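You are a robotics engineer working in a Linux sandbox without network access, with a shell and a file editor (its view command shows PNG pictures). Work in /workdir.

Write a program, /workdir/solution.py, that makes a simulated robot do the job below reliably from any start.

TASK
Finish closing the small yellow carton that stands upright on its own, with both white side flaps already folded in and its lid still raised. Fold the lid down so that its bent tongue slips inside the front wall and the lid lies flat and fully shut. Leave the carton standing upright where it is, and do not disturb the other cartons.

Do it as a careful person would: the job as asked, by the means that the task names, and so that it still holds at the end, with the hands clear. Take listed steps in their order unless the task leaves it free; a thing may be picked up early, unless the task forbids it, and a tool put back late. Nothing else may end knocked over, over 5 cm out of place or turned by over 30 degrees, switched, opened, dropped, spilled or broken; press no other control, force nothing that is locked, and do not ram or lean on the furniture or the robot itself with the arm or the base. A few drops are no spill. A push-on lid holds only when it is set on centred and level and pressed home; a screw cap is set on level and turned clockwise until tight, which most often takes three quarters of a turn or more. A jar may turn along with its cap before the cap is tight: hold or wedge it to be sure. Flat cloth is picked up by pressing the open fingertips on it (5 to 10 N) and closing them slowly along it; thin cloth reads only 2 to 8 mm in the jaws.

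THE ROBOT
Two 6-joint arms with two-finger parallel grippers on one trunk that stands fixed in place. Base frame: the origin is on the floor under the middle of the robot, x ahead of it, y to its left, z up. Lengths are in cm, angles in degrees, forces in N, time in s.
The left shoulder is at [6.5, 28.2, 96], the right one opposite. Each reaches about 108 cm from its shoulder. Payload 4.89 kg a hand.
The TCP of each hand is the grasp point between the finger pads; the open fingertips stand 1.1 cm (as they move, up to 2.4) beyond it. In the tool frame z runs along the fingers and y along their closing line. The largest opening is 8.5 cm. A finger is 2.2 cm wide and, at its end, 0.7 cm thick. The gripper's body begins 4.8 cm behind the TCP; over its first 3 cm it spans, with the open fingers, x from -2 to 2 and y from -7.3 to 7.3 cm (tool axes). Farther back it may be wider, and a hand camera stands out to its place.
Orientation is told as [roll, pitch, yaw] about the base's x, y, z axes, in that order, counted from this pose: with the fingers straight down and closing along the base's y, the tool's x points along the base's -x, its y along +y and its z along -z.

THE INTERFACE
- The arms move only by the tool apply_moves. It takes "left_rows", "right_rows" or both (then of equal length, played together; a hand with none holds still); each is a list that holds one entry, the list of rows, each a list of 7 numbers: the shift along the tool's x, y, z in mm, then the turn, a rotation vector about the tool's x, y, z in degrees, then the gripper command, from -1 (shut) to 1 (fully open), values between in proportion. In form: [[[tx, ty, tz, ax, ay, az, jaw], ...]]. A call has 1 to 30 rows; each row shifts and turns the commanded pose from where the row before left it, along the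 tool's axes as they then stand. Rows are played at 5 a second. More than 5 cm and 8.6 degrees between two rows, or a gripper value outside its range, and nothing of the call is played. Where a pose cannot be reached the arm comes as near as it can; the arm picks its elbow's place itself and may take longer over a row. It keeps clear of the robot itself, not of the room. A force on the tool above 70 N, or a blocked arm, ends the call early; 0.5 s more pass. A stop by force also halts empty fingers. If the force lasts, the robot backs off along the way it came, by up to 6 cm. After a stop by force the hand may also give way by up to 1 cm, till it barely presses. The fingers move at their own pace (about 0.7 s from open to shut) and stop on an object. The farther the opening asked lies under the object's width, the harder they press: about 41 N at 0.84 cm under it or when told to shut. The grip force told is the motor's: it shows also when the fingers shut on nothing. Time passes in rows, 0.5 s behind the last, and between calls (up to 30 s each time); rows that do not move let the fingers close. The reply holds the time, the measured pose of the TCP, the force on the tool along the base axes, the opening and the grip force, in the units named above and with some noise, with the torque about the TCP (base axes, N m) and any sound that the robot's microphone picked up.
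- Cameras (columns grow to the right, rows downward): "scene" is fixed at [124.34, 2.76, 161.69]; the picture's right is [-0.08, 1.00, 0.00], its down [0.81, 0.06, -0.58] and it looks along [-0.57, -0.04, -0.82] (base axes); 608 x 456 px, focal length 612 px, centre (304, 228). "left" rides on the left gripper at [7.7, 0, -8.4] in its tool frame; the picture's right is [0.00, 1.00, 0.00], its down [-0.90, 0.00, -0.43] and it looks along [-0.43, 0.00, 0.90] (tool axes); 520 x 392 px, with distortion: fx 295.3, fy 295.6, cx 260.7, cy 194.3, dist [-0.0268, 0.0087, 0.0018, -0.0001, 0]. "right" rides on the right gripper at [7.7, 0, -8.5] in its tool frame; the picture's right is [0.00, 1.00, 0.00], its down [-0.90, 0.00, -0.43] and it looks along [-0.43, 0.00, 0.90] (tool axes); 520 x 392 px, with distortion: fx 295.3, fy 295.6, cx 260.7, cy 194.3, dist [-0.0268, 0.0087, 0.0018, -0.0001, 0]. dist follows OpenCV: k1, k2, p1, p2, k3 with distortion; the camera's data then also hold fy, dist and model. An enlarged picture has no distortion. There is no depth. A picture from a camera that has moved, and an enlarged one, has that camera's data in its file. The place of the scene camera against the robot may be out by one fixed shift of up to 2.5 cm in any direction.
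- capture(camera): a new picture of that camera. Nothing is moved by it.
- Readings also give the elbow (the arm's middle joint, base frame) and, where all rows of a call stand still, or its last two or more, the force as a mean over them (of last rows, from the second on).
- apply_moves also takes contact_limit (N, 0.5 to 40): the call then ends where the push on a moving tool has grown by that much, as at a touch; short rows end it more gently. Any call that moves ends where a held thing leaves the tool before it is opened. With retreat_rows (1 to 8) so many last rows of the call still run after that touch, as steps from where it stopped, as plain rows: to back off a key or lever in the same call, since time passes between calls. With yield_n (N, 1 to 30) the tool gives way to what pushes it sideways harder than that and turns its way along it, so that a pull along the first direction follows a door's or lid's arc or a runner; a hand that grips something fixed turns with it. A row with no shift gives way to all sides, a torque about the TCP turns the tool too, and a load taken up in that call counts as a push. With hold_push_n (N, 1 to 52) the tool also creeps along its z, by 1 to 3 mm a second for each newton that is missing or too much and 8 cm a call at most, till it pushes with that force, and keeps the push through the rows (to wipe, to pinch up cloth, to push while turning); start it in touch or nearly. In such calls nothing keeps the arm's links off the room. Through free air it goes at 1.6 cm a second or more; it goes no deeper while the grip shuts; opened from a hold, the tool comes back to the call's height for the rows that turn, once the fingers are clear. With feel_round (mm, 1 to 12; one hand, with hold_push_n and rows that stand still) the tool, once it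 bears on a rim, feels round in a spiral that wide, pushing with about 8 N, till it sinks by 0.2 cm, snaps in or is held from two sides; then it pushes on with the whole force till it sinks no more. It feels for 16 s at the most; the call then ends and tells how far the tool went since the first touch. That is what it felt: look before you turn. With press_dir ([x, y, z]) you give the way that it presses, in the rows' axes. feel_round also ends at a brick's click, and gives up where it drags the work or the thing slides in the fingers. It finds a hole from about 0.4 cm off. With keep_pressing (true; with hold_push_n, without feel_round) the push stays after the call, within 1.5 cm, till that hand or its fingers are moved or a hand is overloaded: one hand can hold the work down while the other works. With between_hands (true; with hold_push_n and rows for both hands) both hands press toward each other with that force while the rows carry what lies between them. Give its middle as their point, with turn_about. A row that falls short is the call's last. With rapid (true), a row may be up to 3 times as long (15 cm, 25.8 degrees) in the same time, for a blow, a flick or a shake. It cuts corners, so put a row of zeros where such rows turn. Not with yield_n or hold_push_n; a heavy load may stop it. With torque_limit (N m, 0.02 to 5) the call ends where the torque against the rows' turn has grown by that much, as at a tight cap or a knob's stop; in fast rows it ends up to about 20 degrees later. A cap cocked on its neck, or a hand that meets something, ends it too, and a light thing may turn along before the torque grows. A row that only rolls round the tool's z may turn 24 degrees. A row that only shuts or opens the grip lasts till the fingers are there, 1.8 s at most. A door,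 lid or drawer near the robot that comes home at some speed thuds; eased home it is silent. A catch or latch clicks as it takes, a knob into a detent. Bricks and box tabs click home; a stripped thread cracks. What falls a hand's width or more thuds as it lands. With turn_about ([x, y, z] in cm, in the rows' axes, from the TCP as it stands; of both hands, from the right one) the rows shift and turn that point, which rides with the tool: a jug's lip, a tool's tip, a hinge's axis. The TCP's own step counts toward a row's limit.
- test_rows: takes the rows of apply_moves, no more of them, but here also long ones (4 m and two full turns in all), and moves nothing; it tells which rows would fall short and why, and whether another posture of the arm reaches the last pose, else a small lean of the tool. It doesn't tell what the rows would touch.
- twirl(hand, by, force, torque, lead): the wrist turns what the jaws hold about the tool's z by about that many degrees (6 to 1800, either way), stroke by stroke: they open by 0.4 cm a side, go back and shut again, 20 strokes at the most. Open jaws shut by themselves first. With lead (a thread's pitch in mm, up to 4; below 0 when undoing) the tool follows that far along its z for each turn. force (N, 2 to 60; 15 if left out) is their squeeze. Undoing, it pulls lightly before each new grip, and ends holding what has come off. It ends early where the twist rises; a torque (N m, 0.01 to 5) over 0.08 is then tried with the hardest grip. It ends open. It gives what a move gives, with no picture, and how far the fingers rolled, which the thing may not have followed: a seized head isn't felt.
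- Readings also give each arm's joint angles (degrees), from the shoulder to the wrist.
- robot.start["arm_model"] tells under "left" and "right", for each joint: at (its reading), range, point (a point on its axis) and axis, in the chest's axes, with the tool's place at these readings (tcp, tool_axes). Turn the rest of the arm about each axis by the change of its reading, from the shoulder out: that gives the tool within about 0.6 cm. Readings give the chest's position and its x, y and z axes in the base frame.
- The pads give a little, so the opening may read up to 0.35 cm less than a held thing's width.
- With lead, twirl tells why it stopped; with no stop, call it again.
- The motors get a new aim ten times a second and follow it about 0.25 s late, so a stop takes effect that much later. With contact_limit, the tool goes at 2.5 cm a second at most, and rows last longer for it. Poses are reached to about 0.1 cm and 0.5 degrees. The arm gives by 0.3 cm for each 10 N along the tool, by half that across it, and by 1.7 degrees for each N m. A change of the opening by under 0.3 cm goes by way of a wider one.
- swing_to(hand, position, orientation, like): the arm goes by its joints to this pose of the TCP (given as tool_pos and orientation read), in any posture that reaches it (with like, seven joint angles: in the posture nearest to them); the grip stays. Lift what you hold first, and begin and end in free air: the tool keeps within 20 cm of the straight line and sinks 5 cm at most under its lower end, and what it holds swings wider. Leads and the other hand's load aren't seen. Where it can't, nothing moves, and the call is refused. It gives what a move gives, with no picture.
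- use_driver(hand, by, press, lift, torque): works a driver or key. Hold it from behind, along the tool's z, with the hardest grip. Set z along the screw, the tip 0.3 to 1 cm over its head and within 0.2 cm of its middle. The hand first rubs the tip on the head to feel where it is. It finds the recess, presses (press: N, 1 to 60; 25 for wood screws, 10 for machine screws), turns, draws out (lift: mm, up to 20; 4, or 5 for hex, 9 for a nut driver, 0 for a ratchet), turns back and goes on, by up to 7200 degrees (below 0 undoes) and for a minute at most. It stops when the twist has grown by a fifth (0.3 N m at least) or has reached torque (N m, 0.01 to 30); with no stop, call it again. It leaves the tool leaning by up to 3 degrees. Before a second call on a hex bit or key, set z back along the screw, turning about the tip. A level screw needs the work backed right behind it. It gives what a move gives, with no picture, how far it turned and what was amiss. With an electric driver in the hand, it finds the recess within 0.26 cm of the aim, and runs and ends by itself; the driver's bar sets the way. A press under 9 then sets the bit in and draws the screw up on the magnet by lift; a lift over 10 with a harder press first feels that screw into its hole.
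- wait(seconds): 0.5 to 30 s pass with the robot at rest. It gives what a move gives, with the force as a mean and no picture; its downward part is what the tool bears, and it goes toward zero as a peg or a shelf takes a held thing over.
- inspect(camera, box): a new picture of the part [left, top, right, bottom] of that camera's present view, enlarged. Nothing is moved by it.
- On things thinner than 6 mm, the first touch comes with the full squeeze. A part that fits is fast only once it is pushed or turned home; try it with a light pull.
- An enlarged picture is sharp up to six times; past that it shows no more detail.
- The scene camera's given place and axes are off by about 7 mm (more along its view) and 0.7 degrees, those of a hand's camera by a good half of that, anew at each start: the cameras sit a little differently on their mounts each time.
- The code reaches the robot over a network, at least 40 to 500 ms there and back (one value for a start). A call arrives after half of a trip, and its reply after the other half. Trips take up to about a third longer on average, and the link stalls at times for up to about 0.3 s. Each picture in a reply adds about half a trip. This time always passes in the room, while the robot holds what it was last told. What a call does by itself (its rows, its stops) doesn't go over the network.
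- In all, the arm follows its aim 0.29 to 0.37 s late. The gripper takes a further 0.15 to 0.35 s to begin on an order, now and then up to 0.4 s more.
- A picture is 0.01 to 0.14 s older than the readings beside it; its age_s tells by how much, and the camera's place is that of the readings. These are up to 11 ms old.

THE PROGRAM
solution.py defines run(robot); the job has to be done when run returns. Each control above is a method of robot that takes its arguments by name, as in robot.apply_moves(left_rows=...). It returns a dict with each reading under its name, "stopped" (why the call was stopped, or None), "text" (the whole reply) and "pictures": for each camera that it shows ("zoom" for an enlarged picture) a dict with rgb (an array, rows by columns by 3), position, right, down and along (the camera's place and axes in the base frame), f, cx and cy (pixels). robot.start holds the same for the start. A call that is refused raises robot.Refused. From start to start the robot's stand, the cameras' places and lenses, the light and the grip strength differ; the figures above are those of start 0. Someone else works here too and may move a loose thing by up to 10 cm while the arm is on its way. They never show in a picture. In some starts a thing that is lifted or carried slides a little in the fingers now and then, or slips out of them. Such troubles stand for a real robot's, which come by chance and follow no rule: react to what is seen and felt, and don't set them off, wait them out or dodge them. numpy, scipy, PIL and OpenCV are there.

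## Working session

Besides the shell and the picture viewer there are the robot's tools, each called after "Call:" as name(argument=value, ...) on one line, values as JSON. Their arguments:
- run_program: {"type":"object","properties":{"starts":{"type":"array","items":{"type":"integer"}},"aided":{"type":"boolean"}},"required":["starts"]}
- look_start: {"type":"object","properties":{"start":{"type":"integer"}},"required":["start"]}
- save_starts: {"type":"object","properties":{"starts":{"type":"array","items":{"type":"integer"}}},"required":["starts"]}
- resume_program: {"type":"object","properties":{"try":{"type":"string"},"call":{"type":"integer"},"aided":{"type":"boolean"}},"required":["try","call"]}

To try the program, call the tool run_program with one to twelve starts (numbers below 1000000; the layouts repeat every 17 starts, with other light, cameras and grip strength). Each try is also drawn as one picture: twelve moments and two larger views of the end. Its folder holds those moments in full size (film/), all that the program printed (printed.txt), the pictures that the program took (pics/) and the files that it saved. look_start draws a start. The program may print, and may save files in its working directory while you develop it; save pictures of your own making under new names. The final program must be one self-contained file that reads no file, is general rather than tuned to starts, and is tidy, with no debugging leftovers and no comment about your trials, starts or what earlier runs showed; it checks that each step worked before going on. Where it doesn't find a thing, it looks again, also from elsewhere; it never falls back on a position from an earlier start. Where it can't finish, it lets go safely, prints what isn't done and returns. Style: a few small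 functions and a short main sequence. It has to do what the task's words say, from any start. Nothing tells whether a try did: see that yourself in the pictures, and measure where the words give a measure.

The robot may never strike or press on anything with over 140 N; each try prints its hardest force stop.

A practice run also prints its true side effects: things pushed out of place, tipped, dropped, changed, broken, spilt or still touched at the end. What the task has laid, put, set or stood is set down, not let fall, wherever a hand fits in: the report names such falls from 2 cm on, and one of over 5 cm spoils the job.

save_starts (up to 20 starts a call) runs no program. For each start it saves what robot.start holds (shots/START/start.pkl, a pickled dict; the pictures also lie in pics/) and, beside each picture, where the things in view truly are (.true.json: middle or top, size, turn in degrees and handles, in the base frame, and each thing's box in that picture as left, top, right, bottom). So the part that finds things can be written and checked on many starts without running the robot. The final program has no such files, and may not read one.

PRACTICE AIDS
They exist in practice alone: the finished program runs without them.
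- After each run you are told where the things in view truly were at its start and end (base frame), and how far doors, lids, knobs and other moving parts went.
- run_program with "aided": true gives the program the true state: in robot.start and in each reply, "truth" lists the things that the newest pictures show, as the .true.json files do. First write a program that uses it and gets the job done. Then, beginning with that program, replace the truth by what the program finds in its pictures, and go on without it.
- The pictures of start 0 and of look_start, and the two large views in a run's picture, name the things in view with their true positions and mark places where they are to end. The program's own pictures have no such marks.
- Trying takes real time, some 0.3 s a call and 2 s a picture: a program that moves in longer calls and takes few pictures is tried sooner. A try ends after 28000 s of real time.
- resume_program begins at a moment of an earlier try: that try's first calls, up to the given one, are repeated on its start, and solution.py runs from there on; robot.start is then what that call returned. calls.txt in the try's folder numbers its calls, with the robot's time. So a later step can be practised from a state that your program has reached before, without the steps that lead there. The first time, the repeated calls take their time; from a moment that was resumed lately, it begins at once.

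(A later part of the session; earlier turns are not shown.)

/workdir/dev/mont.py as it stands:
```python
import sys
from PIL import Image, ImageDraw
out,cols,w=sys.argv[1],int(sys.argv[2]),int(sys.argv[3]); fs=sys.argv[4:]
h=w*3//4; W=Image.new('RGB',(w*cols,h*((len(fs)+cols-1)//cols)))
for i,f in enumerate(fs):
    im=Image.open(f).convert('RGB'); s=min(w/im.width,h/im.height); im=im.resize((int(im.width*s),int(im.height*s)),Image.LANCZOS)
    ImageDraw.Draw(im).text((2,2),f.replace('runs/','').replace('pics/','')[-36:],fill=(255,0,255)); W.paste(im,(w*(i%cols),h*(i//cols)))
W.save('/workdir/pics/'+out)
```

Call:
run_program(starts=[101,202,303,404,505,606,707,808,909,1010,1111,1212], aided=false)

```text
start 101: the program ran to its end; ended at 38 s after 18 calls; force stops 0; side effects: none; picture: runs/010_start101/film.png
truly, at the start (base frame, cm): carton lid middle [88.2, 0.0, 84.5], turned to 25.0 degrees (shut 90.0, open 0.0); rubber band middle [76.4, -39.2, 78.1], turned 22.0 degrees; top tuck middle [86.2, -27.9, 83.2], turned to 0.0 degrees (shut 90.0, open 0.0); lid tuck middle [86.9, 0.0, 86.0], turned to 100.0 degrees (shut 90.0, open 0.0); top lid middle [88.7, -26.9, 82.8], turned to -8.0 degrees (shut 90.0, open 0.0); top tuck middle [83.4, -36.6, 78.8], turned to 0.0 degrees (shut 90.0, open 0.0); top tuck middle [83.4, -36.4, 78.6], turned to 0.0 degrees (shut 90.0, open 0.0); top tuck middle [83.4, -36.2, 78.4], turned to 0.0 degrees (shut 90.0, open 0.0); top tuck middle [83.5, -36.1, 78.3], turned to 0.0 degrees (shut 90.0, open 0.0); top tuck middle [83.5, -35.9, 78.1], turned to 0.0 degrees (shut 90.0, open 0.0); far-side dust flap middle [87.1, 1.1, 82.3], turned to 90.0 degrees (shut 90.0, open 0.0); top far-side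 dust flap middle [89.0, -24.4, 80.4], turned to 10.0 degrees (shut 90.0, open 0.0); label-side dust flap middle [86.9, -1.1, 82.3], turned to 90.0 degrees (shut 90.0, open 0.0)
truly, at the end (base frame, cm): carton lid middle [86.7, 0.1, 82.4], turned to 90.0 degrees (shut 90.0, open 0.0); top tuck middle [86.2, -27.9, 83.2], turned to 0.0 degrees (shut 90.0, open 0.0); top lid middle [88.7, -26.9, 82.8], turned to -8.0 degrees (shut 90.0, open 0.0); carton panel middle [92.8, -25.2, 82.5], turned to 86.0 degrees (shut 0.0, open 90.0); top far-side dust flap middle [89.0, -24.4, 80.4], turned to 10.0 degrees (shut 90.0, open 0.0); carton panel middle [91.9, -23.0, 80.3], turned to 86.0 degrees (shut 0.0, open 90.0); top tuck middle [83.4, -36.6, 78.8], turned to 0.0 degrees (shut 90.0, open 0.0); top tuck middle [83.4, -36.4, 78.6], turned to 0.0 degrees (shut 90.0, open 0.0); top far-side dust flap middle [87.6, -32.4, 78.8], turned to 0.0 degrees (shut 90.0, open 0.0); top tuck middle [83.4, -36.2, 78.4], turned to 0.0 degrees (shut 90.0, open 0.0); top tuck middle [83.5, -36.1, 78.3], turned to 0.0 degrees (shut 90.0, open 0.0); top tuck middle [83.5, -35.9, 78.1], turned to 0.0 degrees (shut 90.0, open 0.0); rubber band middle [76.4, -39.2, 78.1], turned 22.0 degrees; far-side dust flap middle [93.3, 21.8, 80.1], turned to 0.2 degrees (shut 90.0, open 0.0); side panel middle [93.6, -27.2, 80.3], turned to 86.0 degrees (shut 0.0, open 90.0); top lid middle [86.2, -36.7, 78.8], turned to 0.0 degrees (shut 90.0, open 0.0)
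truly, parts that move: carton lid turns from 90 (shut) to 0 (open) degrees: 25 at the start, 25 to 90 on the way, 90 at the end; top tuck turns from 90 (shut) to 0 (open) degrees: 0 at the start, 0 to 0 on the way, 0 at the end; lid tuck turns from 90 (shut) to 0 (open) degrees: 100 at the start, 100 to 100 on the way, 100 at the end; top lid turns from 90 (shut) to 0 (open) degrees: -8 at the start, -8 to -8 on the way, -8 at the end; top tuck turns from 90 (shut) to 0 (open) degrees: 0 at the start, 0 to 0 on the way, 0 at the end; top tuck turns from 90 (shut) to 0 (open) degrees: 0 at the start, 0 to 0 on the way, 0 at the end; top tuck turns from 90 (shut) to 0 (open) degrees: 0 at the start, 0 to 0 on the way, 0 at the end; top tuck turns from 90 (shut) to 0 (open) degrees: 0 at the start, 0 to 0 on the way, 0 at the end
The lid lies flat; its tongue was heard to click home.

start 202: the program ran to its end; ended at 38 s after 18 calls; force stops 0; side effects: none; picture: runs/010_start202/film.png
truly, at the start (base frame, cm): carton lid middle [88.2, 0.0, 84.5], turned to 25.0 degrees (shut 90.0, open 0.0); top tuck middle [86.2, -27.9, 83.2], turned to 0.0 degrees (shut 90.0, open 0.0); top lid middle [88.7, -26.9, 82.8], turned to -8.0 degrees (shut 90.0, open 0.0); top far-side dust flap middle [89.0, -24.4, 80.4], turned to 10.0 degrees (shut 90.0, open 0.0); rubber band middle [76.4, -39.2, 78.1], turned 22.0 degrees; top tuck middle [83.4, -36.6, 78.8], turned to 0.0 degrees (shut 90.0, open 0.0); top tuck middle [83.4, -36.4, 78.6], turned to 0.0 degrees (shut 90.0, open 0.0); top tuck middle [83.4, -36.2, 78.4], turned to 0.0 degrees (shut 90.0, open 0.0); carton panel middle [92.8, -25.2, 82.5], turned to 86.0 degrees (shut 0.0, open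 90.0); top tuck middle [83.5, -36.1, 78.3], turned to 0.0 degrees (shut 90.0, open 0.0); top tuck middle [83.5, -35.9, 78.1], turned to 0.0 degrees (shut 90.0, open 0.0); top far-side dust flap middle [87.6, -32.4, 78.8], turned to 0.0 degrees (shut 90.0, open 0.0); lid tuck middle [86.9, 0.0, 86.0], turned to 100.0 degrees (shut 90.0, open 0.0); carton panel middle [91.9, -23.0, 80.3], turned to 86.0 degrees (shut 0.0, open 90.0); top lid middle [86.2, -36.7, 78.8], turned to 0.0 degrees (shut 90.0, open 0.0); top lid middle [86.2, -36.6, 78.6], turned to 0.0 degrees (shut 90.0, open 0.0)
truly, at the end (base frame, cm): carton lid middle [86.8, 0.0, 82.4], turned to 90.0 degrees (shut 90.0, open 0.0); top tuck middle [86.2, -27.9, 83.2], turned to 0.0 degrees (shut 90.0, open 0.0); top lid middle [88.7, -26.9, 82.8], turned to -8.0 degrees (shut 90.0, open 0.0); carton panel middle [92.8, -25.2, 82.5], turned to 86.0 degrees (shut 0.0, open 90.0); top far-side dust flap middle [89.0, -24.4, 80.4], turned to 10.0 degrees (shut 90.0, open 0.0); carton panel middle [91.9, -23.0, 80.3], turned to 86.0 degrees (shut 0.0, open 90.0); top tuck middle [83.4, -36.6, 78.8], turned to 0.0 degrees (shut 90.0, open 0.0); top tuck middle [83.4, -36.4, 78.6], turned to 0.0 degrees (shut 90.0, open 0.0); top far-side dust flap middle [87.6, -32.4, 78.8], turned to 0.0 degrees (shut 90.0, open 0.0); top tuck middle [83.4, -36.2, 78.4], turned to 0.0 degrees (shut 90.0, open 0.0); top tuck middle [83.5, -36.1, 78.3], turned to 0.0 degrees (shut 90.0, open 0.0); top tuck middle [83.5, -35.9, 78.1], turned to 0.0 degrees (shut 90.0, open 0.0); rubber band middle [76.4, -39.2, 78.1], turned 22.0 degrees; far-side dust flap middle [93.3, 21.8, 80.1], turned to 0.2 degrees (shut 90.0, open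 0.0); top lid middle [86.2, -36.7, 78.8], turned to 0.0 degrees (shut 90.0, open 0.0); bottom far-side dust flap middle [95.0, -21.9, 80.2], turned to 5.0 degrees (shut 90.0, open 0.0)
truly, parts that move: carton lid turns from 90 (shut) to 0 (open) degrees: 25 at the start, 25 to 90 on the way, 90 at the end; top tuck turns from 90 (shut) to 0 (open) degrees: 0 at the start, 0 to 0 on the way, 0 at the end; top lid turns from 90 (shut) to 0 (open) degrees: -8 at the start, -8 to -8 on the way, -8 at the end; top far-side dust flap turns from 90 (shut) to 0 (open) degrees: 10 at the start, 10 to 10 on the way, 10 at the end; top tuck turns from 90 (shut) to 0 (open) degrees: 0 at the start, 0 to 0 on the way, 0 at the end; top tuck turns from 90 (shut) to 0 (open) degrees: 0 at the start, 0 to 0 on the way, 0 at the end; top tuck turns from 90 (shut) to 0 (open) degrees: 0 at the start, 0 to 0 on the way, 0 at the end; carton panel turns from 0 (shut) to 90 (open) degrees: 86 at the start, 86 to 86 on the way, 86 at the end
The lid lies flat; its tongue was heard to click home.

start 303: the program ran to its end; ended at 40 s after 18 calls; force stops 0; side effects: none; picture: runs/010_start303/film.png
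truly, at the start (base frame, cm): carton lid middle [88.2, 0.0, 84.5], turned to 25.0 degrees (shut 90.0, open 0.0); rubber band middle [76.4, -39.2, 78.1], turned 22.0 degrees; top tuck middle [86.2, -27.9, 83.2], turned to 0.0 degrees (shut 90.0, open 0.0); top tuck middle [83.4, -36.6, 78.8], turned to 0.0 degrees (shut 90.0, open 0.0); top tuck middle [83.4, -36.4, 78.6], turned to 0.0 degrees (shut 90.0, open 0.0); top tuck middle [83.4, -36.2, 78.4], turned to 0.0 degrees (shut 90.0, open 0.0); top tuck middle [83.5, -36.1, 78.3], turned to 0.0 degrees (shut 90.0, open 0.0); top tuck middle [83.5, -35.9, 78.1], turned to 0.0 degrees (shut 90.0, open 0.0); far-side dust flap middle [93.3, 21.8, 80.1], turned to 0.2 degrees (shut 90.0, open 0.0); top lid middle [88.7, -26.9, 82.8], turned to -8.0 degrees (shut 90.0, open 0.0); top lid middle [86.2, -36.7, 78.8], turned to 0.0 degrees (shut 90.0, open 0.0); open carton middle [94.6, 18.2, 80.2], turned -15.0 degrees; top far-side dust flap middle [89.0, -24.4, 80.4], turned to 10.0 degrees (shut 90.0, open 0.0); top far-side dust flap middle [87.6, -32.4, 78.8], turned to 0.0 degrees (shut 90.0, open 0.0); lid tuck middle [86.9, 0.0, 86.0], turned to 100.0 degrees (shut 90.0, open 0.0); carton lid middle [95.7, 22.5, 78.1], turned to -0.2 degrees (shut 90.0, open 0.0)
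truly, at the end (base frame, cm): carton lid middle [86.8, 0.0, 82.4], turned to 90.0 degrees (shut 90.0, open 0.0); top tuck middle [86.2, -27.9, 83.2], turned to 0.0 degrees (shut 90.0, open 0.0); top lid middle [88.7, -26.9, 82.8], turned to -8.0 degrees (shut 90.0, open 0.0); carton panel middle [92.8, -25.2, 82.5], turned to 86.0 degrees (shut 0.0, open 90.0); top far-side dust flap middle [89.0, -24.4, 80.4], turned to 10.0 degrees (shut 90.0, open 0.0); carton panel middle [91.9, -23.0, 80.3], turned to 86.0 degrees (shut 0.0, open 90.0); top tuck middle [83.4, -36.6, 78.8], turned to 0.0 degrees (shut 90.0, open 0.0); top tuck middle [83.4, -36.4, 78.6], turned to 0.0 degrees (shut 90.0, open 0.0); top far-side dust flap middle [87.6, -32.4, 78.8], turned to 0.0 degrees (shut 90.0, open 0.0); top tuck middle [83.4, -36.2, 78.4], turned to 0.0 degrees (shut 90.0, open 0.0); top tuck middle [83.5, -36.1, 78.3], turned to 0.0 degrees (shut 90.0, open 0.0); top tuck middle [83.5, -35.9, 78.1], turned to 0.0 degrees (shut 90.0, open 0.0); rubber band middle [76.4, -39.2, 78.1], turned 22.0 degrees; top lid middle [86.2, -36.7, 78.8], turned to 0.0 degrees (shut 90.0, open 0.0); far-side dust flap middle [93.3, 21.8, 80.1], turned to 0.2 degrees (shut 90.0, open 0.0); bottom far-side dust flap middle [95.0, -21.9, 80.2], turned to 5.0 degrees (shut 90.0, open 0.0)
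truly, parts that move: carton lid turns from 90 (shut) to 0 (open) degrees: 25 at the start, 25 to 25 on the way, 25 at the end; top tuck turns from 90 (shut) to 0 (open) degrees: 0 at the start, 0 to 0 on the way, 0 at the end; top tuck turns from 90 (shut) to 0 (open) degrees: 0 at the start, 0 to 0 on the way, 0 at the end; top tuck turns from 90 (shut) to 0 (open) degrees: 0 at the start, 0 to 0 on the way, 0 at the end; top tuck turns from 90 (shut) to 0 (open) degrees: 0 at the start, 0 to 0 on the way, 0 at the end; top tuck turns from 90 (shut) to 0 (open) degrees: 0 at the start, 0 to 0 on the way, 0 at the end; top tuck turns from 90 (shut) to 0 (open) degrees: 0 at the start, 0 to 0 on the way, 0 at the end; far-side dust flap turns from 90 (shut) to 0 (open) degrees: 0.2 at the start, 0.2 to 0.2 on the way, 0.2 at the end
The lid lies flat; its tongue was heard to click home.

start 404: the program ran to its end; ended at 37 s after 18 calls; force stops 0; side effects: none; picture: runs/010_start404/film.png
truly, at the start (base frame, cm): carton lid middle [88.2, 0.0, 84.5], turned to 25.0 degrees (shut 90.0, open 0.0); rubber band middle [76.4, -39.2, 78.1], turned 22.0 degrees; top tuck middle [86.2, -27.9, 83.2], turned to 0.0 degrees (shut 90.0, open 0.0); top tuck middle [83.4, -36.6, 78.8], turned to 0.0 degrees (shut 90.0, open 0.0); top tuck middle [83.4, -36.4, 78.6], turned to 0.0 degrees (shut 90.0, open 0.0); top tuck middle [83.4, -36.2, 78.4], turned to 0.0 degrees (shut 90.0, open 0.0); top tuck middle [83.5, -36.1, 78.3], turned to 0.0 degrees (shut 90.0, open 0.0); top lid middle [88.7, -26.9, 82.8], turned to -8.0 degrees (shut 90.0, open 0.0); top tuck middle [83.5, -35.9, 78.1], turned to 0.0 degrees (shut 90.0, open 0.0); top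 far-side dust flap middle [89.0, -24.4, 80.4], turned to 10.0 degrees (shut 90.0, open 0.0); top far-side dust flap middle [87.6, -32.4, 78.8], turned to 0.0 degrees (shut 90.0, open 0.0); top lid middle [86.2, -36.7, 78.8], turned to 0.0 degrees (shut 90.0, open 0.0); top label-side dust flap middle [90.5, -28.3, 80.2], turned to 6.0 degrees (shut 90.0, open 0.0); carton panel middle [92.8, -25.2, 82.5], turned to 86.0 degrees (shut 0.0, open 90.0); carton panel middle [91.9, -23.0, 80.3], turned to 86.0 degrees (shut 0.0, open 90.0); carton panel middle [90.8, -32.4, 78.8], turned to -0.0 degrees (shut 0.0, open 90.0)
truly, at the end (base frame, cm): carton lid middle [86.7, 0.0, 82.4], turned to 90.0 degrees (shut 90.0, open 0.0); top tuck middle [86.2, -27.9, 83.2], turned to 0.0 degrees (shut 90.0, open 0.0); top lid middle [88.7, -26.9, 82.8], turned to -8.0 degrees (shut 90.0, open 0.0); carton panel middle [92.8, -25.2, 82.5], turned to 86.0 degrees (shut 0.0, open 90.0); top far-side dust flap middle [89.0, -24.4, 80.4], turned to 10.0 degrees (shut 90.0, open 0.0); carton panel middle [91.9, -23.0, 80.3], turned to 86.0 degrees (shut 0.0, open 90.0); top tuck middle [83.4, -36.6, 78.8], turned to 0.0 degrees (shut 90.0, open 0.0); top far-side dust flap middle [87.6, -32.4, 78.8], turned to 0.0 degrees (shut 90.0, open 0.0); top tuck middle [83.4, -36.4, 78.6], turned to 0.0 degrees (shut 90.0, open 0.0); top tuck middle [83.4, -36.2, 78.4], turned to 0.0 degrees (shut 90.0, open 0.0); top tuck middle [83.5, -36.1, 78.3], turned to 0.0 degrees (shut 90.0, open 0.0); top tuck middle [83.5, -35.9, 78.1], turned to 0.0 degrees (shut 90.0, open 0.0); far-side dust flap middle [93.3, 21.8, 80.1], turned to 0.2 degrees (shut 90.0, open 0.0); side panel middle [93.6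, -27.2, 80.3], turned to 86.0 degrees (shut 0.0, open 90.0); rubber band middle [76.4, -39.2, 78.1], turned 22.0 degrees; top lid middle [86.2, -36.7, 78.8], turned to 0.0 degrees (shut 90.0, open 0.0)
truly, parts that move: carton lid turns from 90 (shut) to 0 (open) degrees: 25 at the start, 25 to 90 on the way, 90 at the end; top tuck turns from 90 (shut) to 0 (open) degrees: 0 at the start, 0 to 0 on the way, 0 at the end; top tuck turns from 90 (shut) to 0 (open) degrees: 0 at the start, 0 to 0 on the way, 0 at the end; top tuck turns from 90 (shut) to 0 (open) degrees: 0 at the start, 0 to 0 on the way, 0 at the end; top tuck turns from 90 (shut) to 0 (open) degrees: 0 at the start, 0 to 0 on the way, 0 at the end; top tuck turns from 90 (shut) to 0 (open) degrees: 0 at the start, 0 to 0 on the way, 0 at the end; top lid turns from 90 (shut) to 0 (open) degrees: -8 at the start, -8 to -8 on the way, -8 at the end; top tuck turns from 90 (shut) to 0 (open) degrees: 0 at the start, 0 to 0 on the way, 0 at the end
The lid lies flat; its tongue was heard to click home.

start 505: the program ran to its end; ended at 38 s after 18 calls; force stops 0; side effects: none; picture: runs/010_start505/film.png
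truly, at the start (base frame, cm): carton lid middle [88.2, -5.0, 84.5], turned to 25.0 degrees (shut 90.0, open 0.0); top tuck middle [86.2, -32.9, 83.2], turned to 0.0 degrees (shut 90.0, open 0.0); rubber band middle [76.4, -44.2, 78.1], turned 22.0 degrees; top lid middle [88.7, -31.9, 82.8], turned to -8.0 degrees (shut 90.0, open 0.0); top tuck middle [83.4, -41.6, 78.8], turned to 0.0 degrees (shut 90.0, open 0.0); top tuck middle [83.4, -41.4, 78.6], turned to 0.0 degrees (shut 90.0, open 0.0); top tuck middle [83.4, -41.2, 78.4], turned to 0.0 degrees (shut 90.0, open 0.0); top tuck middle [83.5, -41.1, 78.3], turned to 0.0 degrees (shut 90.0, open 0.0); top tuck middle [83.5, -40.9, 78.1], turned to 0.0 degrees (shut 90.0, open 0.0); top far-side dust flap middle [89.0, -29.4, 80.4], turned to 10.0 degrees (shut 90.0, open 0.0); top lid middle [86.2, -41.7, 78.8], turned to 0.0 degrees (shut 90.0, open 0.0); top far-side dust flap middle [87.6, -37.4, 78.8], turned to 0.0 degrees (shut 90.0, open 0.0); top lid middle [86.2, -41.6, 78.6], turned to 0.0 degrees (shut 90.0, open 0.0); top lid middle [86.2, -41.6, 78.4], turned to 0.0 degrees (shut 90.0, open 0.0); top lid middle [86.2, -41.5, 78.3], turned to 0.0 degrees (shut 90.0, open 0.0); top label-side dust flap middle [90.5, -33.3, 80.2], turned to 6.0 degrees (shut 90.0, open 0.0)
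truly, at the end (base frame, cm): carton lid middle [86.8, -5.1, 82.4], turned to 90.0 degrees (shut 90.0, open 0.0); top tuck middle [86.2, -32.9, 83.2], turned to 0.0 degrees (shut 90.0, open 0.0); top lid middle [88.7, -31.9, 82.8], turned to -8.0 degrees (shut 90.0, open 0.0); carton panel middle [92.8, -30.2, 82.5], turned to 86.0 degrees (shut 0.0, open 90.0); top far-side dust flap middle [89.0, -29.4, 80.4], turned to 10.0 degrees (shut 90.0, open 0.0); carton panel middle [91.9, -28.0, 80.3], turned to 86.0 degrees (shut 0.0, open 90.0); top label-side dust flap middle [90.5, -33.3, 80.2], turned to 6.0 degrees (shut 90.0, open 0.0); lid tuck middle [84.9, -5.1, 81.9], turned to 99.3 degrees (shut 90.0, open 0.0); far-side dust flap middle [93.3, 16.8, 80.1], turned to 0.2 degrees (shut 90.0, open 0.0); side panel middle [93.6, -32.2, 80.3], turned to 86.0 degrees (shut 0.0, open 90.0); bottom far-side dust flap middle [95.0, -26.9, 80.2], turned to 5.0 degrees (shut 90.0, open 0.0); top far-side dust flap middle [87.6, -37.4, 78.8], turned to 0.0 degrees (shut 90.0, open 0.0); top tuck middle [83.4, -41.6, 78.8], turned to 0.0 degrees (shut 90.0, open 0.0); top tuck middle [83.4, -41.4, 78.6], turned to 0.0 degrees (shut 90.0, open 0.0); top tuck middle [83.4, -41.2, 78.4], turned to 0.0 degrees (shut 90.0, open 0.0); top tuck middle [83.5, -41.1, 78.3], turned to 0.0 degrees (shut 90.0, open 0.0)
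truly, parts that move: carton lid turns from 90 (shut) to 0 (open) degrees: 25 at the start, 25 to 90 on the way, 90 at the end; top tuck turns from 90 (shut) to 0 (open) degrees: 0 at the start, 0 to 0 on the way, 0 at the end; top lid turns from 90 (shut) to 0 (open) degrees: -8 at the start, -8 to -8 on the way, -8 at the end; top tuck turns from 90 (shut) to 0 (open) degrees: 0 at the start, 0 to 0 on the way, 0 at the end; top tuck turns from 90 (shut) to 0 (open) degrees: 0 at the start, 0 to 0 on the way, 0 at the end; top tuck turns from 90 (shut) to 0 (open) degrees: 0 at the start, 0 to 0 on the way, 0 at the end; top tuck turns from 90 (shut) to 0 (open) degrees: 0 at the start, 0 to 0 on the way, 0 at the end; top tuck turns from 90 (shut) to 0 (open) degrees: 0 at the start, 0 to 0 on the way, 0 at the end
The lid lies flat; its tongue was heard to click home.

start 606: the program ran to its end; ended at 37 s after 18 calls; force stops 0; side effects: none; picture: runs/010_start606/film.png
truly, at the start (base frame, cm): carton lid middle [88.2, 0.0, 84.5], turned to 25.0 degrees (shut 90.0, open 0.0); top tuck middle [86.2, -27.9, 83.2], turned to 0.0 degrees (shut 90.0, open 0.0); rubber band middle [76.4, -39.2, 78.1], turned 22.0 degrees; top lid middle [88.7, -26.9, 82.8], turned to -8.0 degrees (shut 90.0, open 0.0); top tuck middle [83.4, -36.6, 78.8], turned to 0.0 degrees (shut 90.0, open 0.0); top tuck middle [83.4, -36.4, 78.6], turned to 0.0 degrees (shut 90.0, open 0.0); top tuck middle [83.4, -36.2, 78.4], turned to 0.0 degrees (shut 90.0, open 0.0); top tuck middle [83.5, -36.1, 78.3], turned to 0.0 degrees (shut 90.0, open 0.0); top tuck middle [83.5, -35.9, 78.1], turned to 0.0 degrees (shut 90.0, open 0.0); far-side dust flap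 middle [93.3, 21.8, 80.1], turned to 0.2 degrees (shut 90.0, open 0.0); top far-side dust flap middle [89.0, -24.4, 80.4], turned to 10.0 degrees (shut 90.0, open 0.0); lid tuck middle [86.9, 0.0, 86.0], turned to 100.0 degrees (shut 90.0, open 0.0); top far-side dust flap middle [87.6, -32.4, 78.8], turned to 0.0 degrees (shut 90.0, open 0.0); open carton middle [94.6, 18.2, 80.2], turned -15.0 degrees; top lid middle [86.2, -36.7, 78.8], turned to 0.0 degrees (shut 90.0, open 0.0); top label-side dust flap middle [90.5, -28.3, 80.2], turned to 6.0 degrees (shut 90.0, open 0.0)
truly, at the end (base frame, cm): carton lid middle [86.8, 0.0, 82.4], turned to 90.0 degrees (shut 90.0, open 0.0); top tuck middle [86.2, -27.9, 83.2], turned to 0.0 degrees (shut 90.0, open 0.0); top lid middle [88.7, -26.9, 82.8], turned to -8.0 degrees (shut 90.0, open 0.0); carton panel middle [92.8, -25.2, 82.5], turned to 86.0 degrees (shut 0.0, open 90.0); top far-side dust flap middle [89.0, -24.4, 80.4], turned to 10.0 degrees (shut 90.0, open 0.0); carton panel middle [91.9, -23.0, 80.3], turned to 86.0 degrees (shut 0.0, open 90.0); top tuck middle [83.4, -36.6, 78.8], turned to 0.0 degrees (shut 90.0, open 0.0); top tuck middle [83.4, -36.4, 78.6], turned to 0.0 degrees (shut 90.0, open 0.0); top far-side dust flap middle [87.6, -32.4, 78.8], turned to 0.0 degrees (shut 90.0, open 0.0); top tuck middle [83.4, -36.2, 78.4], turned to 0.0 degrees (shut 90.0, open 0.0); far-side dust flap middle [93.3, 21.8, 80.1], turned to 0.2 degrees (shut 90.0, open 0.0); top tuck middle [83.5, -36.1, 78.3], turned to 0.0 degrees (shut 90.0, open 0.0); top tuck middle [83.5, -35.9, 78.1], turned to 0.0 degrees (shut 90.0, open 0.0); rubber band middle [76.4, -39.2, 78.1], turned 22.0 degrees; side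 panel middle [93.6, -27.2, 80.3], turned to 86.0 degrees (shut 0.0, open 90.0); top lid middle [86.2, -36.7, 78.8], turned to 0.0 degrees (shut 90.0, open 0.0)
truly, parts that move: carton lid turns from 90 (shut) to 0 (open) degrees: 25 at the start, 25 to 90 on the way, 90 at the end; top tuck turns from 90 (shut) to 0 (open) degrees: 0 at the start, 0 to 0 on the way, 0 at the end; top lid turns from 90 (shut) to 0 (open) degrees: -8 at the start, -8 to -8 on the way, -8 at the end; top tuck turns from 90 (shut) to 0 (open) degrees: 0 at the start, 0 to 0 on the way, 0 at the end; top tuck turns from 90 (shut) to 0 (open) degrees: 0 at the start, 0 to 0 on the way, 0 at the end; top tuck turns from 90 (shut) to 0 (open) degrees: 0 at the start, 0 to 0 on the way, 0 at the end; top tuck turns from 90 (shut) to 0 (open) degrees: 0 at the start, 0 to 0 on the way, 0 at the end; top tuck turns from 90 (shut) to 0 (open) degrees: 0 at the start, 0 to 0 on the way, 0 at the end
The lid lies flat; its tongue was heard to click home.

start 707: the program ran to its end; ended at 39 s after 18 calls; force stops 0; side effects: none; picture: runs/010_start707/film.png
truly, at the start (base frame, cm): carton lid middle [88.2, -5.0, 84.5], turned to 25.0 degrees (shut 90.0, open 0.0); rubber band middle [76.4, -44.2, 78.1], turned 22.0 degrees; top tuck middle [86.2, -32.9, 83.2], turned to 0.0 degrees (shut 90.0, open 0.0); top tuck middle [83.4, -41.6, 78.8], turned to 0.0 degrees (shut 90.0, open 0.0); top tuck middle [83.4, -41.4, 78.6], turned to 0.0 degrees (shut 90.0, open 0.0); top tuck middle [83.4, -41.2, 78.4], turned to 0.0 degrees (shut 90.0, open 0.0); top tuck middle [83.5, -41.1, 78.3], turned to 0.0 degrees (shut 90.0, open 0.0); top tuck middle [83.5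, -40.9, 78.1], turned to 0.0 degrees (shut 90.0, open 0.0); far-side dust flap middle [93.3, 16.8, 80.1], turned to 0.2 degrees (shut 90.0, open 0.0); top lid middle [88.7, -31.9, 82.8], turned to -8.0 degrees (shut 90.0, open 0.0); top lid middle [86.2, -41.7, 78.8], turned to 0.0 degrees (shut 90.0, open 0.0); open carton middle [94.6, 13.2, 80.2], turned -15.0 degrees; top far-side dust flap middle [87.6, -37.4, 78.8], turned to 0.0 degrees (shut 90.0, open 0.0); lid tuck middle [86.9, -5.0, 86.0], turned to 100.0 degrees (shut 90.0, open 0.0); top far-side dust flap middle [89.0, -29.4, 80.4], turned to 10.0 degrees (shut 90.0, open 0.0); carton lid middle [95.7, 17.5, 78.1], turned to -0.2 degrees (shut 90.0, open 0.0)
truly, at the end (base frame, cm): carton lid middle [86.9, -5.0, 82.4], turned to 90.0 degrees (shut 90.0, open 0.0); top tuck middle [86.2, -32.9, 83.2], turned to 0.0 degrees (shut 90.0, open 0.0); top lid middle [88.7, -31.9, 82.8], turned to -8.0 degrees (shut 90.0, open 0.0); carton panel middle [92.8, -30.2, 82.5], turned to 86.0 degrees (shut 0.0, open 90.0); top far-side dust flap middle [89.0, -29.4, 80.4], turned to 10.0 degrees (shut 90.0, open 0.0); carton panel middle [91.9, -28.0, 80.3], turned to 86.0 degrees (shut 0.0, open 90.0); label-side dust flap middle [86.8, -6.1, 82.3], turned to 90.0 degrees (shut 90.0, open 0.0); lid tuck middle [85.0, -5.0, 81.9], turned to 99.4 degrees (shut 90.0, open 0.0); far-side dust flap middle [93.3, 16.8, 80.1], turned to 0.2 degrees (shut 90.0, open 0.0); far-side dust flap middle [87.0, -3.9, 82.3], turned to 90.0 degrees (shut 90.0, open 0.0); side panel middle [93.6, -32.2, 80.3], turned to 86.0 degrees (shut 0.0, open 90.0); bottom far-side dust flap middle [95.0, -26.9, 80.2], turned to 5.0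 degrees (shut 90.0, open 0.0); top far-side dust flap middle [87.6, -37.4, 78.8], turned to 0.0 degrees (shut 90.0, open 0.0); top tuck middle [83.4, -41.6, 78.8], turned to 0.0 degrees (shut 90.0, open 0.0); top tuck middle [83.4, -41.4, 78.6], turned to 0.0 degrees (shut 90.0, open 0.0); top tuck middle [83.4, -41.2, 78.4], turned to 0.0 degrees (shut 90.0, open 0.0)
truly, parts that move: carton lid turns from 90 (shut) to 0 (open) degrees: 25 at the start, 25 to 25 on the way, 25 at the end; top tuck turns from 90 (shut) to 0 (open) degrees: 0 at the start, 0 to 0 on the way, 0 at the end; top tuck turns from 90 (shut) to 0 (open) degrees: 0 at the start, 0 to 0 on the way, 0 at the end; top tuck turns from 90 (shut) to 0 (open) degrees: 0 at the start, 0 to 0 on the way, 0 at the end; top tuck turns from 90 (shut) to 0 (open) degrees: 0 at the start, 0 to 0 on the way, 0 at the end; top tuck turns from 90 (shut) to 0 (open) degrees: 0 at the start, 0 to 0 on the way, 0 at the end; top tuck turns from 90 (shut) to 0 (open) degrees: 0 at the start, 0 to 0 on the way, 0 at the end; far-side dust flap turns from 90 (shut) to 0 (open) degrees: 0.2 at the start, 0.2 to 0.2 on the way, 0.2 at the end
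The lid lies flat; its tongue was heard to click home.

start 808: the program ran to its end; ended at 38 s after 18 calls; force stops 0; side effects: none; picture: runs/010_start808/film.png
truly, at the start (base frame, cm): carton lid middle [93.2, 0.0, 84.5], turned to 25.0 degrees (shut 90.0, open 0.0); rubber band middle [81.4, -39.2, 78.1], turned 22.0 degrees; top tuck middle [91.2, -27.9, 83.2], turned to 0.0 degrees (shut 90.0, open 0.0)
truly, at the end (base frame, cm): carton lid middle [91.9, 0.0, 82.4], turned to 90.0 degrees (shut 90.0, open 0.0); top tuck middle [91.2, -27.9, 83.2], turned to 0.0 degrees (shut 90.0, open 0.0); top lid middle [93.7, -26.9, 82.8], turned to -8.0 degrees (shut 90.0, open 0.0); top far-side dust flap middle [94.0, -24.4, 80.4], turned to 10.0 degrees (shut 90.0, open 0.0); carton panel middle [97.8, -25.2, 82.5], turned to 86.0 degrees (shut 0.0, open 90.0); rubber band middle [81.4, -39.2, 78.1], turned 22.0 degrees; top tuck middle [88.4, -36.6, 78.8], turned to 0.0 degrees (shut 90.0, open 0.0); top tuck middle [88.4, -36.4, 78.6], turned to 0.0 degrees (shut 90.0, open 0.0); top tuck middle [88.4, -36.2, 78.4], turned to 0.0 degrees (shut 90.0, open 0.0); top tuck middle [88.5, -36.1, 78.3], turned to 0.0 degrees (shut 90.0, open 0.0); top tuck middle [88.5, -35.9, 78.1], turned to 0.0 degrees (shut 90.0, open 0.0); top far-side dust flap middle [92.6, -32.4, 78.8], turned to 0.0 degrees (shut 90.0, open 0.0); carton panel middle [96.9, -23.0, 80.3], turned to 86.0 degrees (shut 0.0, open 90.0); top lid middle [91.2, -36.7, 78.8], turned to 0.0 degrees (shut 90.0, open 0.0); far-side dust flap middle [98.3, 21.8, 80.1], turned to 0.2 degrees (shut 90.0, open 0.0); carton panel middle [95.8, -32.4, 78.8], turned to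 -0.0 degrees (shut 0.0, open 90.0)
truly, parts that move: carton lid turns from 90 (shut) to 0 (open) degrees: 25 at the start, 25 to 90 on the way, 90 at the end; top tuck turns from 90 (shut) to 0 (open) degrees: 0 at the start, 0 to 0 on the way, 0 at the end; carton lid turns from 90 (shut) to 0 (open) degrees: 25 at the start, 25 to 25 on the way, 25 at the end; lid tuck turns from 90 (shut) to 0 (open) degrees: 100 at the start, 100 to 100 on the way, 100 at the end; far-side dust flap turns from 90 (shut) to 0 (open) degrees: 0.2 at the start, 0.2 to 0.2 on the way, 0.2 at the end; far-side dust flap turns from 90 (shut) to 0 (open) degrees: 90 at the start, 90 to 90 on the way, 90 at the end; label-side dust flap turns from 90 (shut) to 0 (open) degrees: -2.3 at the start, -2.3 to -2.3 on the way, -2.3 at the end; label-side dust flap turns from 90 (shut) to 0 (open) degrees: 2.9 at the start, 2.9 to 2.9 on the way, 2.9 at the end
The lid lies flat; its tongue was heard to click home.

start 909: the program ran to its end; ended at 41 s after 18 calls; force stops 0; side effects: none; picture: runs/010_start909/film.png
truly, at the start (base frame, cm): carton lid middle [88.2, 0.0, 84.5], turned to 25.0 degrees (shut 90.0, open 0.0); rubber band middle [76.4, -39.2, 78.1], turned 22.0 degrees; top tuck middle [86.2, -27.9, 83.2], turned to 0.0 degrees (shut 90.0, open 0.0); top tuck middle [83.4, -36.6, 78.8], turned to 0.0 degrees (shut 90.0, open 0.0); top tuck middle [83.4, -36.4, 78.6], turned to 0.0 degrees (shut 90.0, open 0.0); top tuck middle [83.4, -36.2, 78.4], turned to 0.0 degrees (shut 90.0, open 0.0); top tuck middle [83.5, -36.1, 78.3], turned to 0.0 degrees (shut 90.0, open 0.0); top tuck middle [83.5, -35.9, 78.1], turned to 0.0 degrees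 (shut 90.0, open 0.0); top lid middle [88.7, -26.9, 82.8], turned to -8.0 degrees (shut 90.0, open 0.0); top lid middle [86.2, -36.7, 78.8], turned to 0.0 degrees (shut 90.0, open 0.0); top far-side dust flap middle [87.6, -32.4, 78.8], turned to 0.0 degrees (shut 90.0, open 0.0); top far-side dust flap middle [89.0, -24.4, 80.4], turned to 10.0 degrees (shut 90.0, open 0.0); top label-side dust flap middle [90.5, -28.3, 80.2], turned to 6.0 degrees (shut 90.0, open 0.0); carton panel middle [90.8, -32.4, 78.8], turned to -0.0 degrees (shut 0.0, open 90.0); carton panel middle [92.8, -25.2, 82.5], turned to 86.0 degrees (shut 0.0, open 90.0); carton panel middle [90.7, -36.8, 78.8], turned to -0.0 degrees (shut 0.0, open 90.0)
truly, at the end (base frame, cm): carton lid middle [86.8, 0.1, 82.4], turned to 90.0 degrees (shut 90.0, open 0.0); top tuck middle [86.2, -27.9, 83.2], turned to 0.0 degrees (shut 90.0, open 0.0); top lid middle [88.7, -26.9, 82.8], turned to -8.0 degrees (shut 90.0, open 0.0); carton panel middle [92.8, -25.2, 82.5], turned to 86.0 degrees (shut 0.0, open 90.0); top far-side dust flap middle [89.0, -24.4, 80.4], turned to 10.0 degrees (shut 90.0, open 0.0); carton panel middle [91.9, -23.0, 80.3], turned to 86.0 degrees (shut 0.0, open 90.0); top tuck middle [83.4, -36.6, 78.8], turned to 0.0 degrees (shut 90.0, open 0.0); top tuck middle [83.4, -36.4, 78.6], turned to 0.0 degrees (shut 90.0, open 0.0); top far-side dust flap middle [87.6, -32.4, 78.8], turned to 0.0 degrees (shut 90.0, open 0.0); top tuck middle [83.4, -36.2, 78.4], turned to 0.0 degrees (shut 90.0, open 0.0); top tuck middle [83.5, -36.1, 78.3], turned to 0.0 degrees (shut 90.0, open 0.0); far-side dust flap middle [93.3, 21.8, 80.1], turned to 0.2 degrees (shut 90.0, open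 0.0); top tuck middle [83.5, -35.9, 78.1], turned to 0.0 degrees (shut 90.0, open 0.0); rubber band middle [76.4, -39.2, 78.1], turned 22.0 degrees; top lid middle [86.2, -36.7, 78.8], turned to 0.0 degrees (shut 90.0, open 0.0); open carton middle [94.6, 18.2, 80.2], turned -15.0 degrees
truly, parts that move: carton lid turns from 90 (shut) to 0 (open) degrees: 25 at the start, 25 to 90 on the way, 90 at the end; top tuck turns from 90 (shut) to 0 (open) degrees: 0 at the start, 0 to 0 on the way, 0 at the end; top tuck turns from 90 (shut) to 0 (open) degrees: 0 at the start, 0 to 0 on the way, 0 at the end; top tuck turns from 90 (shut) to 0 (open) degrees: 0 at the start, 0 to 0 on the way, 0 at the end; top tuck turns from 90 (shut) to 0 (open) degrees: 0 at the start, 0 to 0 on the way, 0 at the end; top tuck turns from 90 (shut) to 0 (open) degrees: 0 at the start, 0 to 0 on the way, 0 at the end; top tuck turns from 90 (shut) to 0 (open) degrees: 0 at the start, 0 to 0 on the way, 0 at the end; top lid turns from 90 (shut) to 0 (open) degrees: -8 at the start, -8 to -8 on the way, -8 at the end
The lid lies flat; its tongue was heard to click home.

start 1010: the program ran to its end; ended at 36 s after 18 calls; force stops 0; side effects: none; picture: runs/010_start1010/film.png
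truly, at the start (base frame, cm): carton lid middle [88.2, -5.0, 84.5], turned to 25.0 degrees (shut 90.0, open 0.0); top tuck middle [86.2, -32.9, 83.2], turned to 0.0 degrees (shut 90.0, open 0.0); top lid middle [88.7, -31.9, 82.8], turned to -8.0 degrees (shut 90.0, open 0.0); lid tuck middle [86.9, -5.0, 86.0], turned to 100.0 degrees (shut 90.0, open 0.0); top far-side dust flap middle [89.0, -29.4, 80.4], turned to 10.0 degrees (shut 90.0, open 0.0); rubber band middle [76.4, -44.2, 78.1], turned 22.0 degrees; carton panel middle [92.8, -30.2, 82.5], turned to 86.0 degrees (shut 0.0, open 90.0); top tuck middle [83.4, -41.6, 78.8], turned to 0.0 degrees (shut 90.0, open 0.0); top tuck middle [83.4, -41.4, 78.6], turned to 0.0 degrees (shut 90.0, open 0.0); top tuck middle [83.4, -41.2, 78.4], turned to 0.0 degrees (shut 90.0, open 0.0); top tuck middle [83.5, -41.1, 78.3], turned to 0.0 degrees (shut 90.0, open 0.0); top tuck middle [83.5, -40.9, 78.1], turned to 0.0 degrees (shut 90.0, open 0.0); label-side dust flap middle [86.9, -6.1, 82.3], turned to 90.0 degrees (shut 90.0, open 0.0); carton panel middle [91.9, -28.0, 80.3], turned to 86.0 degrees (shut 0.0, open 90.0); top far-side dust flap middle [87.6, -37.4, 78.8], turned to 0.0 degrees (shut 90.0, open 0.0); top lid middle [86.2, -41.7, 78.8], turned to 0.0 degrees (shut 90.0, open 0.0)
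truly, at the end (base frame, cm): carton lid middle [86.8, -5.0, 82.4], turned to 90.0 degrees (shut 90.0, open 0.0); top tuck middle [86.2, -32.9, 83.2], turned to 0.0 degrees (shut 90.0, open 0.0); top lid middle [88.7, -31.9, 82.8], turned to -8.0 degrees (shut 90.0, open 0.0); carton panel middle [92.8, -30.2, 82.5], turned to 86.0 degrees (shut 0.0, open 90.0); top far-side dust flap middle [89.0, -29.4, 80.4], turned to 10.0 degrees (shut 90.0, open 0.0); carton panel middle [91.9, -28.0, 80.3], turned to 86.0 degrees (shut 0.0, open 90.0); label-side dust flap middle [86.7, -6.2, 82.3], turned to 90.0 degrees (shut 90.0, open 0.0); lid tuck middle [84.9, -5.0, 81.8], turned to 99.2 degrees (shut 90.0, open 0.0); far-side dust flap middle [93.3, 16.8, 80.1], turned to 0.2 degrees (shut 90.0, open 0.0); side panel middle [93.6, -32.2, 80.3], turned to 86.0 degrees (shut 0.0, open 90.0); bottom far-side dust flap middle [95.0, -26.9, 80.2], turned to 5.0 degrees (shut 90.0, open 0.0); top far-side dust flap middle [87.6, -37.4, 78.8], turned to 0.0 degrees (shut 90.0, open 0.0); top tuck middle [83.4, -41.6, 78.8], turned to 0.0 degrees (shut 90.0, open 0.0); top tuck middle [83.4, -41.4, 78.6], turned to 0.0 degrees (shut 90.0, open 0.0); top tuck middle [83.4, -41.2, 78.4], turned to 0.0 degrees (shut 90.0, open 0.0); top tuck middle [83.5, -41.1, 78.3], turned to 0.0 degrees (shut 90.0, open 0.0)
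truly, parts that move: carton lid turns from 90 (shut) to 0 (open) degrees: 25 at the start, 25 to 90 on the way, 90 at the end; top tuck turns from 90 (shut) to 0 (open) degrees: 0 at the start, 0 to 0 on the way, 0 at the end; top lid turns from 90 (shut) to 0 (open) degrees: -8 at the start, -8 to -8 on the way, -8 at the end; lid tuck turns from 90 (shut) to 0 (open) degrees: 100 at the start, 99.2 to 100 on the way, 99.2 at the end; top far-side dust flap turns from 90 (shut) to 0 (open) degrees: 10 at the start, 10 to 10 on the way, 10 at the end; carton panel turns from 0 (shut) to 90 (open) degrees: 86 at the start, 86 to 86 on the way, 86 at the end; top tuck turns from 90 (shut) to 0 (open) degrees: 0 at the start, 0 to 0 on the way, 0 at the end; top tuck turns from 90 (shut) to 0 (open) degrees: 0 at the start, 0 to 0 on the way, 0 at the end
The lid lies flat; its tongue was heard to click home.

start 1111: the program ran to its end; ended at 42 s after 18 calls; force stops 0; side effects: none; picture: runs/010_start1111/film.png
truly, at the start (base frame, cm): carton lid middle [93.2, 0.0, 84.5], turned to 25.0 degrees (shut 90.0, open 0.0); rubber band middle [81.4, -39.2, 78.1], turned 22.0 degrees; top tuck middle [91.2, -27.9, 83.2], turned to 0.0 degrees (shut 90.0, open 0.0); top tuck middle [88.4, -36.6, 78.8], turned to 0.0 degrees (shut 90.0, open 0.0); top lid middle [93.7, -26.9, 82.8], turned to -8.0 degrees (shut 90.0, open 0.0); top tuck middle [88.4, -36.4, 78.6], turned to 0.0 degrees (shut 90.0, open 0.0); top tuck middle [88.4, -36.2, 78.4], turned to 0.0 degrees (shut 90.0, open 0.0); top tuck middle [88.5, -36.1, 78.3], turned to 0.0 degrees (shut 90.0, open 0.0); top tuck middle [88.5, -35.9, 78.1], turned to 0.0 degrees (shut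 90.0, open 0.0); top far-side dust flap middle [94.0, -24.4, 80.4], turned to 10.0 degrees (shut 90.0, open 0.0)
truly, at the end (base frame, cm): carton lid middle [91.8, 0.0, 82.4], turned to 90.0 degrees (shut 90.0, open 0.0); top tuck middle [91.2, -27.9, 83.2], turned to 0.0 degrees (shut 90.0, open 0.0); top lid middle [93.7, -26.9, 82.8], turned to -8.0 degrees (shut 90.0, open 0.0); top far-side dust flap middle [94.0, -24.4, 80.4], turned to 10.0 degrees (shut 90.0, open 0.0); carton panel middle [97.8, -25.2, 82.5], turned to 86.0 degrees (shut 0.0, open 90.0); rubber band middle [81.4, -39.2, 78.1], turned 22.0 degrees; top tuck middle [88.4, -36.6, 78.8], turned to 0.0 degrees (shut 90.0, open 0.0); top tuck middle [88.4, -36.4, 78.6], turned to 0.0 degrees (shut 90.0, open 0.0); top tuck middle [88.4, -36.2, 78.4], turned to 0.0 degrees (shut 90.0, open 0.0); top tuck middle [88.5, -36.1, 78.3], turned to 0.0 degrees (shut 90.0, open 0.0); top tuck middle [88.5, -35.9, 78.1], turned to 0.0 degrees (shut 90.0, open 0.0); top far-side dust flap middle [92.6, -32.4, 78.8], turned to 0.0 degrees (shut 90.0, open 0.0); carton panel middle [96.9, -23.0, 80.3], turned to 86.0 degrees (shut 0.0, open 90.0); top lid middle [91.2, -36.7, 78.8], turned to 0.0 degrees (shut 90.0, open 0.0); top lid middle [91.2, -36.6, 78.6], turned to 0.0 degrees (shut 90.0, open 0.0); far-side dust flap middle [98.3, 21.8, 80.1], turned to 0.2 degrees (shut 90.0, open 0.0)
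truly, parts that move: carton lid turns from 90 (shut) to 0 (open) degrees: 25 at the start, 25 to 90 on the way, 90 at the end; top tuck turns from 90 (shut) to 0 (open) degrees: 0 at the start, 0 to 0 on the way, 0 at the end; top tuck turns from 90 (shut) to 0 (open) degrees: 0 at the start, 0 to 0 on the way, 0 at the end; top lid turns from 90 (shut) to 0 (open) degrees: -8 at the start, -8 to -8 on the way, -8 at the end; top tuck turns from 90 (shut) to 0 (open) degrees: 0 at the start, 0 to 0 on the way, 0 at the end; top tuck turns from 90 (shut) to 0 (open) degrees: 0 at the start, 0 to 0 on the way, 0 at the end; top tuck turns from 90 (shut) to 0 (open) degrees: 0 at the start, 0 to 0 on the way, 0 at the end; top tuck turns from 90 (shut) to 0 (open) degrees: 0 at the start, 0 to 0 on the way, 0 at the end
The lid lies flat; its tongue was heard to click home.

start 1212: the program ran to its end; ended at 41 s after 18 calls; force stops 0; side effects: none; picture: runs/010_start1212/film.png
truly, at the start (base frame, cm): carton lid middle [88.2, 0.0, 84.5], turned to 25.0 degrees (shut 90.0, open 0.0); rubber band middle [76.4, -39.2, 78.1], turned 22.0 degrees; top tuck middle [86.2, -27.9, 83.2], turned to 0.0 degrees (shut 90.0, open 0.0); top tuck middle [83.4, -36.6, 78.8], turned to 0.0 degrees (shut 90.0, open 0.0); top tuck middle [83.4, -36.4, 78.6], turned to 0.0 degrees (shut 90.0, open 0.0); top tuck middle [83.4, -36.2, 78.4], turned to 0.0 degrees (shut 90.0, open 0.0); top tuck middle [83.5, -36.1, 78.3], turned to 0.0 degrees (shut 90.0, open 0.0); top tuck middle [83.5, -35.9, 78.1], turned to 0.0 degrees (shut 90.0, open 0.0); top lid middle [88.7, -26.9, 82.8], turned to -8.0 degrees (shut 90.0, open 0.0); lid tuck middle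 [86.9, 0.0, 86.0], turned to 100.0 degrees (shut 90.0, open 0.0); top lid middle [86.2, -36.7, 78.8], turned to 0.0 degrees (shut 90.0, open 0.0)
truly, at the end (base frame, cm): carton lid middle [86.8, 0.0, 82.4], turned to 90.0 degrees (shut 90.0, open 0.0); top tuck middle [86.2, -27.9, 83.2], turned to 0.0 degrees (shut 90.0, open 0.0); top lid middle [88.7, -26.9, 82.8], turned to -8.0 degrees (shut 90.0, open 0.0); carton panel middle [92.8, -25.2, 82.5], turned to 86.0 degrees (shut 0.0, open 90.0); top far-side dust flap middle [89.0, -24.4, 80.4], turned to 10.0 degrees (shut 90.0, open 0.0); carton panel middle [91.9, -23.0, 80.3], turned to 86.0 degrees (shut 0.0, open 90.0); top tuck middle [83.4, -36.6, 78.8], turned to 0.0 degrees (shut 90.0, open 0.0); top far-side dust flap middle [87.6, -32.4, 78.8], turned to 0.0 degrees (shut 90.0, open 0.0); top tuck middle [83.4, -36.4, 78.6], turned to 0.0 degrees (shut 90.0, open 0.0); top tuck middle [83.4, -36.2, 78.4], turned to 0.0 degrees (shut 90.0, open 0.0); top tuck middle [83.5, -36.1, 78.3], turned to 0.0 degrees (shut 90.0, open 0.0); top tuck middle [83.5, -35.9, 78.1], turned to 0.0 degrees (shut 90.0, open 0.0); far-side dust flap middle [93.3, 21.8, 80.1], turned to 0.2 degrees (shut 90.0, open 0.0); top lid middle [86.2, -36.7, 78.8], turned to 0.0 degrees (shut 90.0, open 0.0); bottom far-side dust flap middle [95.0, -21.9, 80.2], turned to 5.0 degrees (shut 90.0, open 0.0); carton panel middle [90.8, -32.4, 78.8], turned to -0.0 degrees (shut 0.0, open 90.0)
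truly, parts that move: carton lid turns from 90 (shut) to 0 (open) degrees: 25 at the start, 25 to 90 on the way, 90 at the end; top tuck turns from 90 (shut) to 0 (open) degrees: 0 at the start, 0 to 0 on the way, 0 at the end; top tuck turns from 90 (shut) to 0 (open) degrees: 0 at the start, 0 to 0 on the way, 0 at the end; top tuck turns from 90 (shut) to 0 (open) degrees: 0 at the start, 0 to 0 on the way, 0 at the end; top tuck turns from 90 (shut) to 0 (open) degrees: 0 at the start, 0 to 0 on the way, 0 at the end; top tuck turns from 90 (shut) to 0 (open) degrees: 0 at the start, 0 to 0 on the way, 0 at the end; top tuck turns from 90 (shut) to 0 (open) degrees: 0 at the start, 0 to 0 on the way, 0 at the end; top lid turns from 90 (shut) to 0 (open) degrees: -8 at the start, -8 to -8 on the way, -8 at the end
The lid lies flat; its tongue was heard to click home.
```

```bash
cd /workdir && python3 dev/mont.py m1.png 4 400 $(for s in 101 202 303 404 505 606 707 808 909 1010 1111 1212; do ls runs/010_start$s/pics/*zoom.png | tail -1; done); ls runs/010_start707/film; cut -c1-130 runs/010_start707/calls.txt; cmp solution.py runs/010_start707/solution.py && echo same
```

```text
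00_0s.png
01_5s.png
02_5s.png
03_13s.png
04_13s.png
05_20s.png
06_20s.png
07_30s.png
08_30s.png
09_35s.png
10_35s.png
11_39s.png
1 1.8 s apply_moves
2 4.0 s apply_moves
3 4.9 s apply_moves
4 5.1 s inspect
5 12.8 s inspect
6 14.0 s test_rows
7 16.9 s apply_moves
8 17.1 s inspect
9 19.6 s apply_moves
10 19.7 s inspect
11 22.0 s apply_moves
12 24.0 s apply_moves
13 29.7 s apply_moves
14 31.9 s apply_moves
15 33.1 s apply_moves
16 33.2 s inspect
17 35.5 s apply_moves
18 38.7 s apply_moves
same
```

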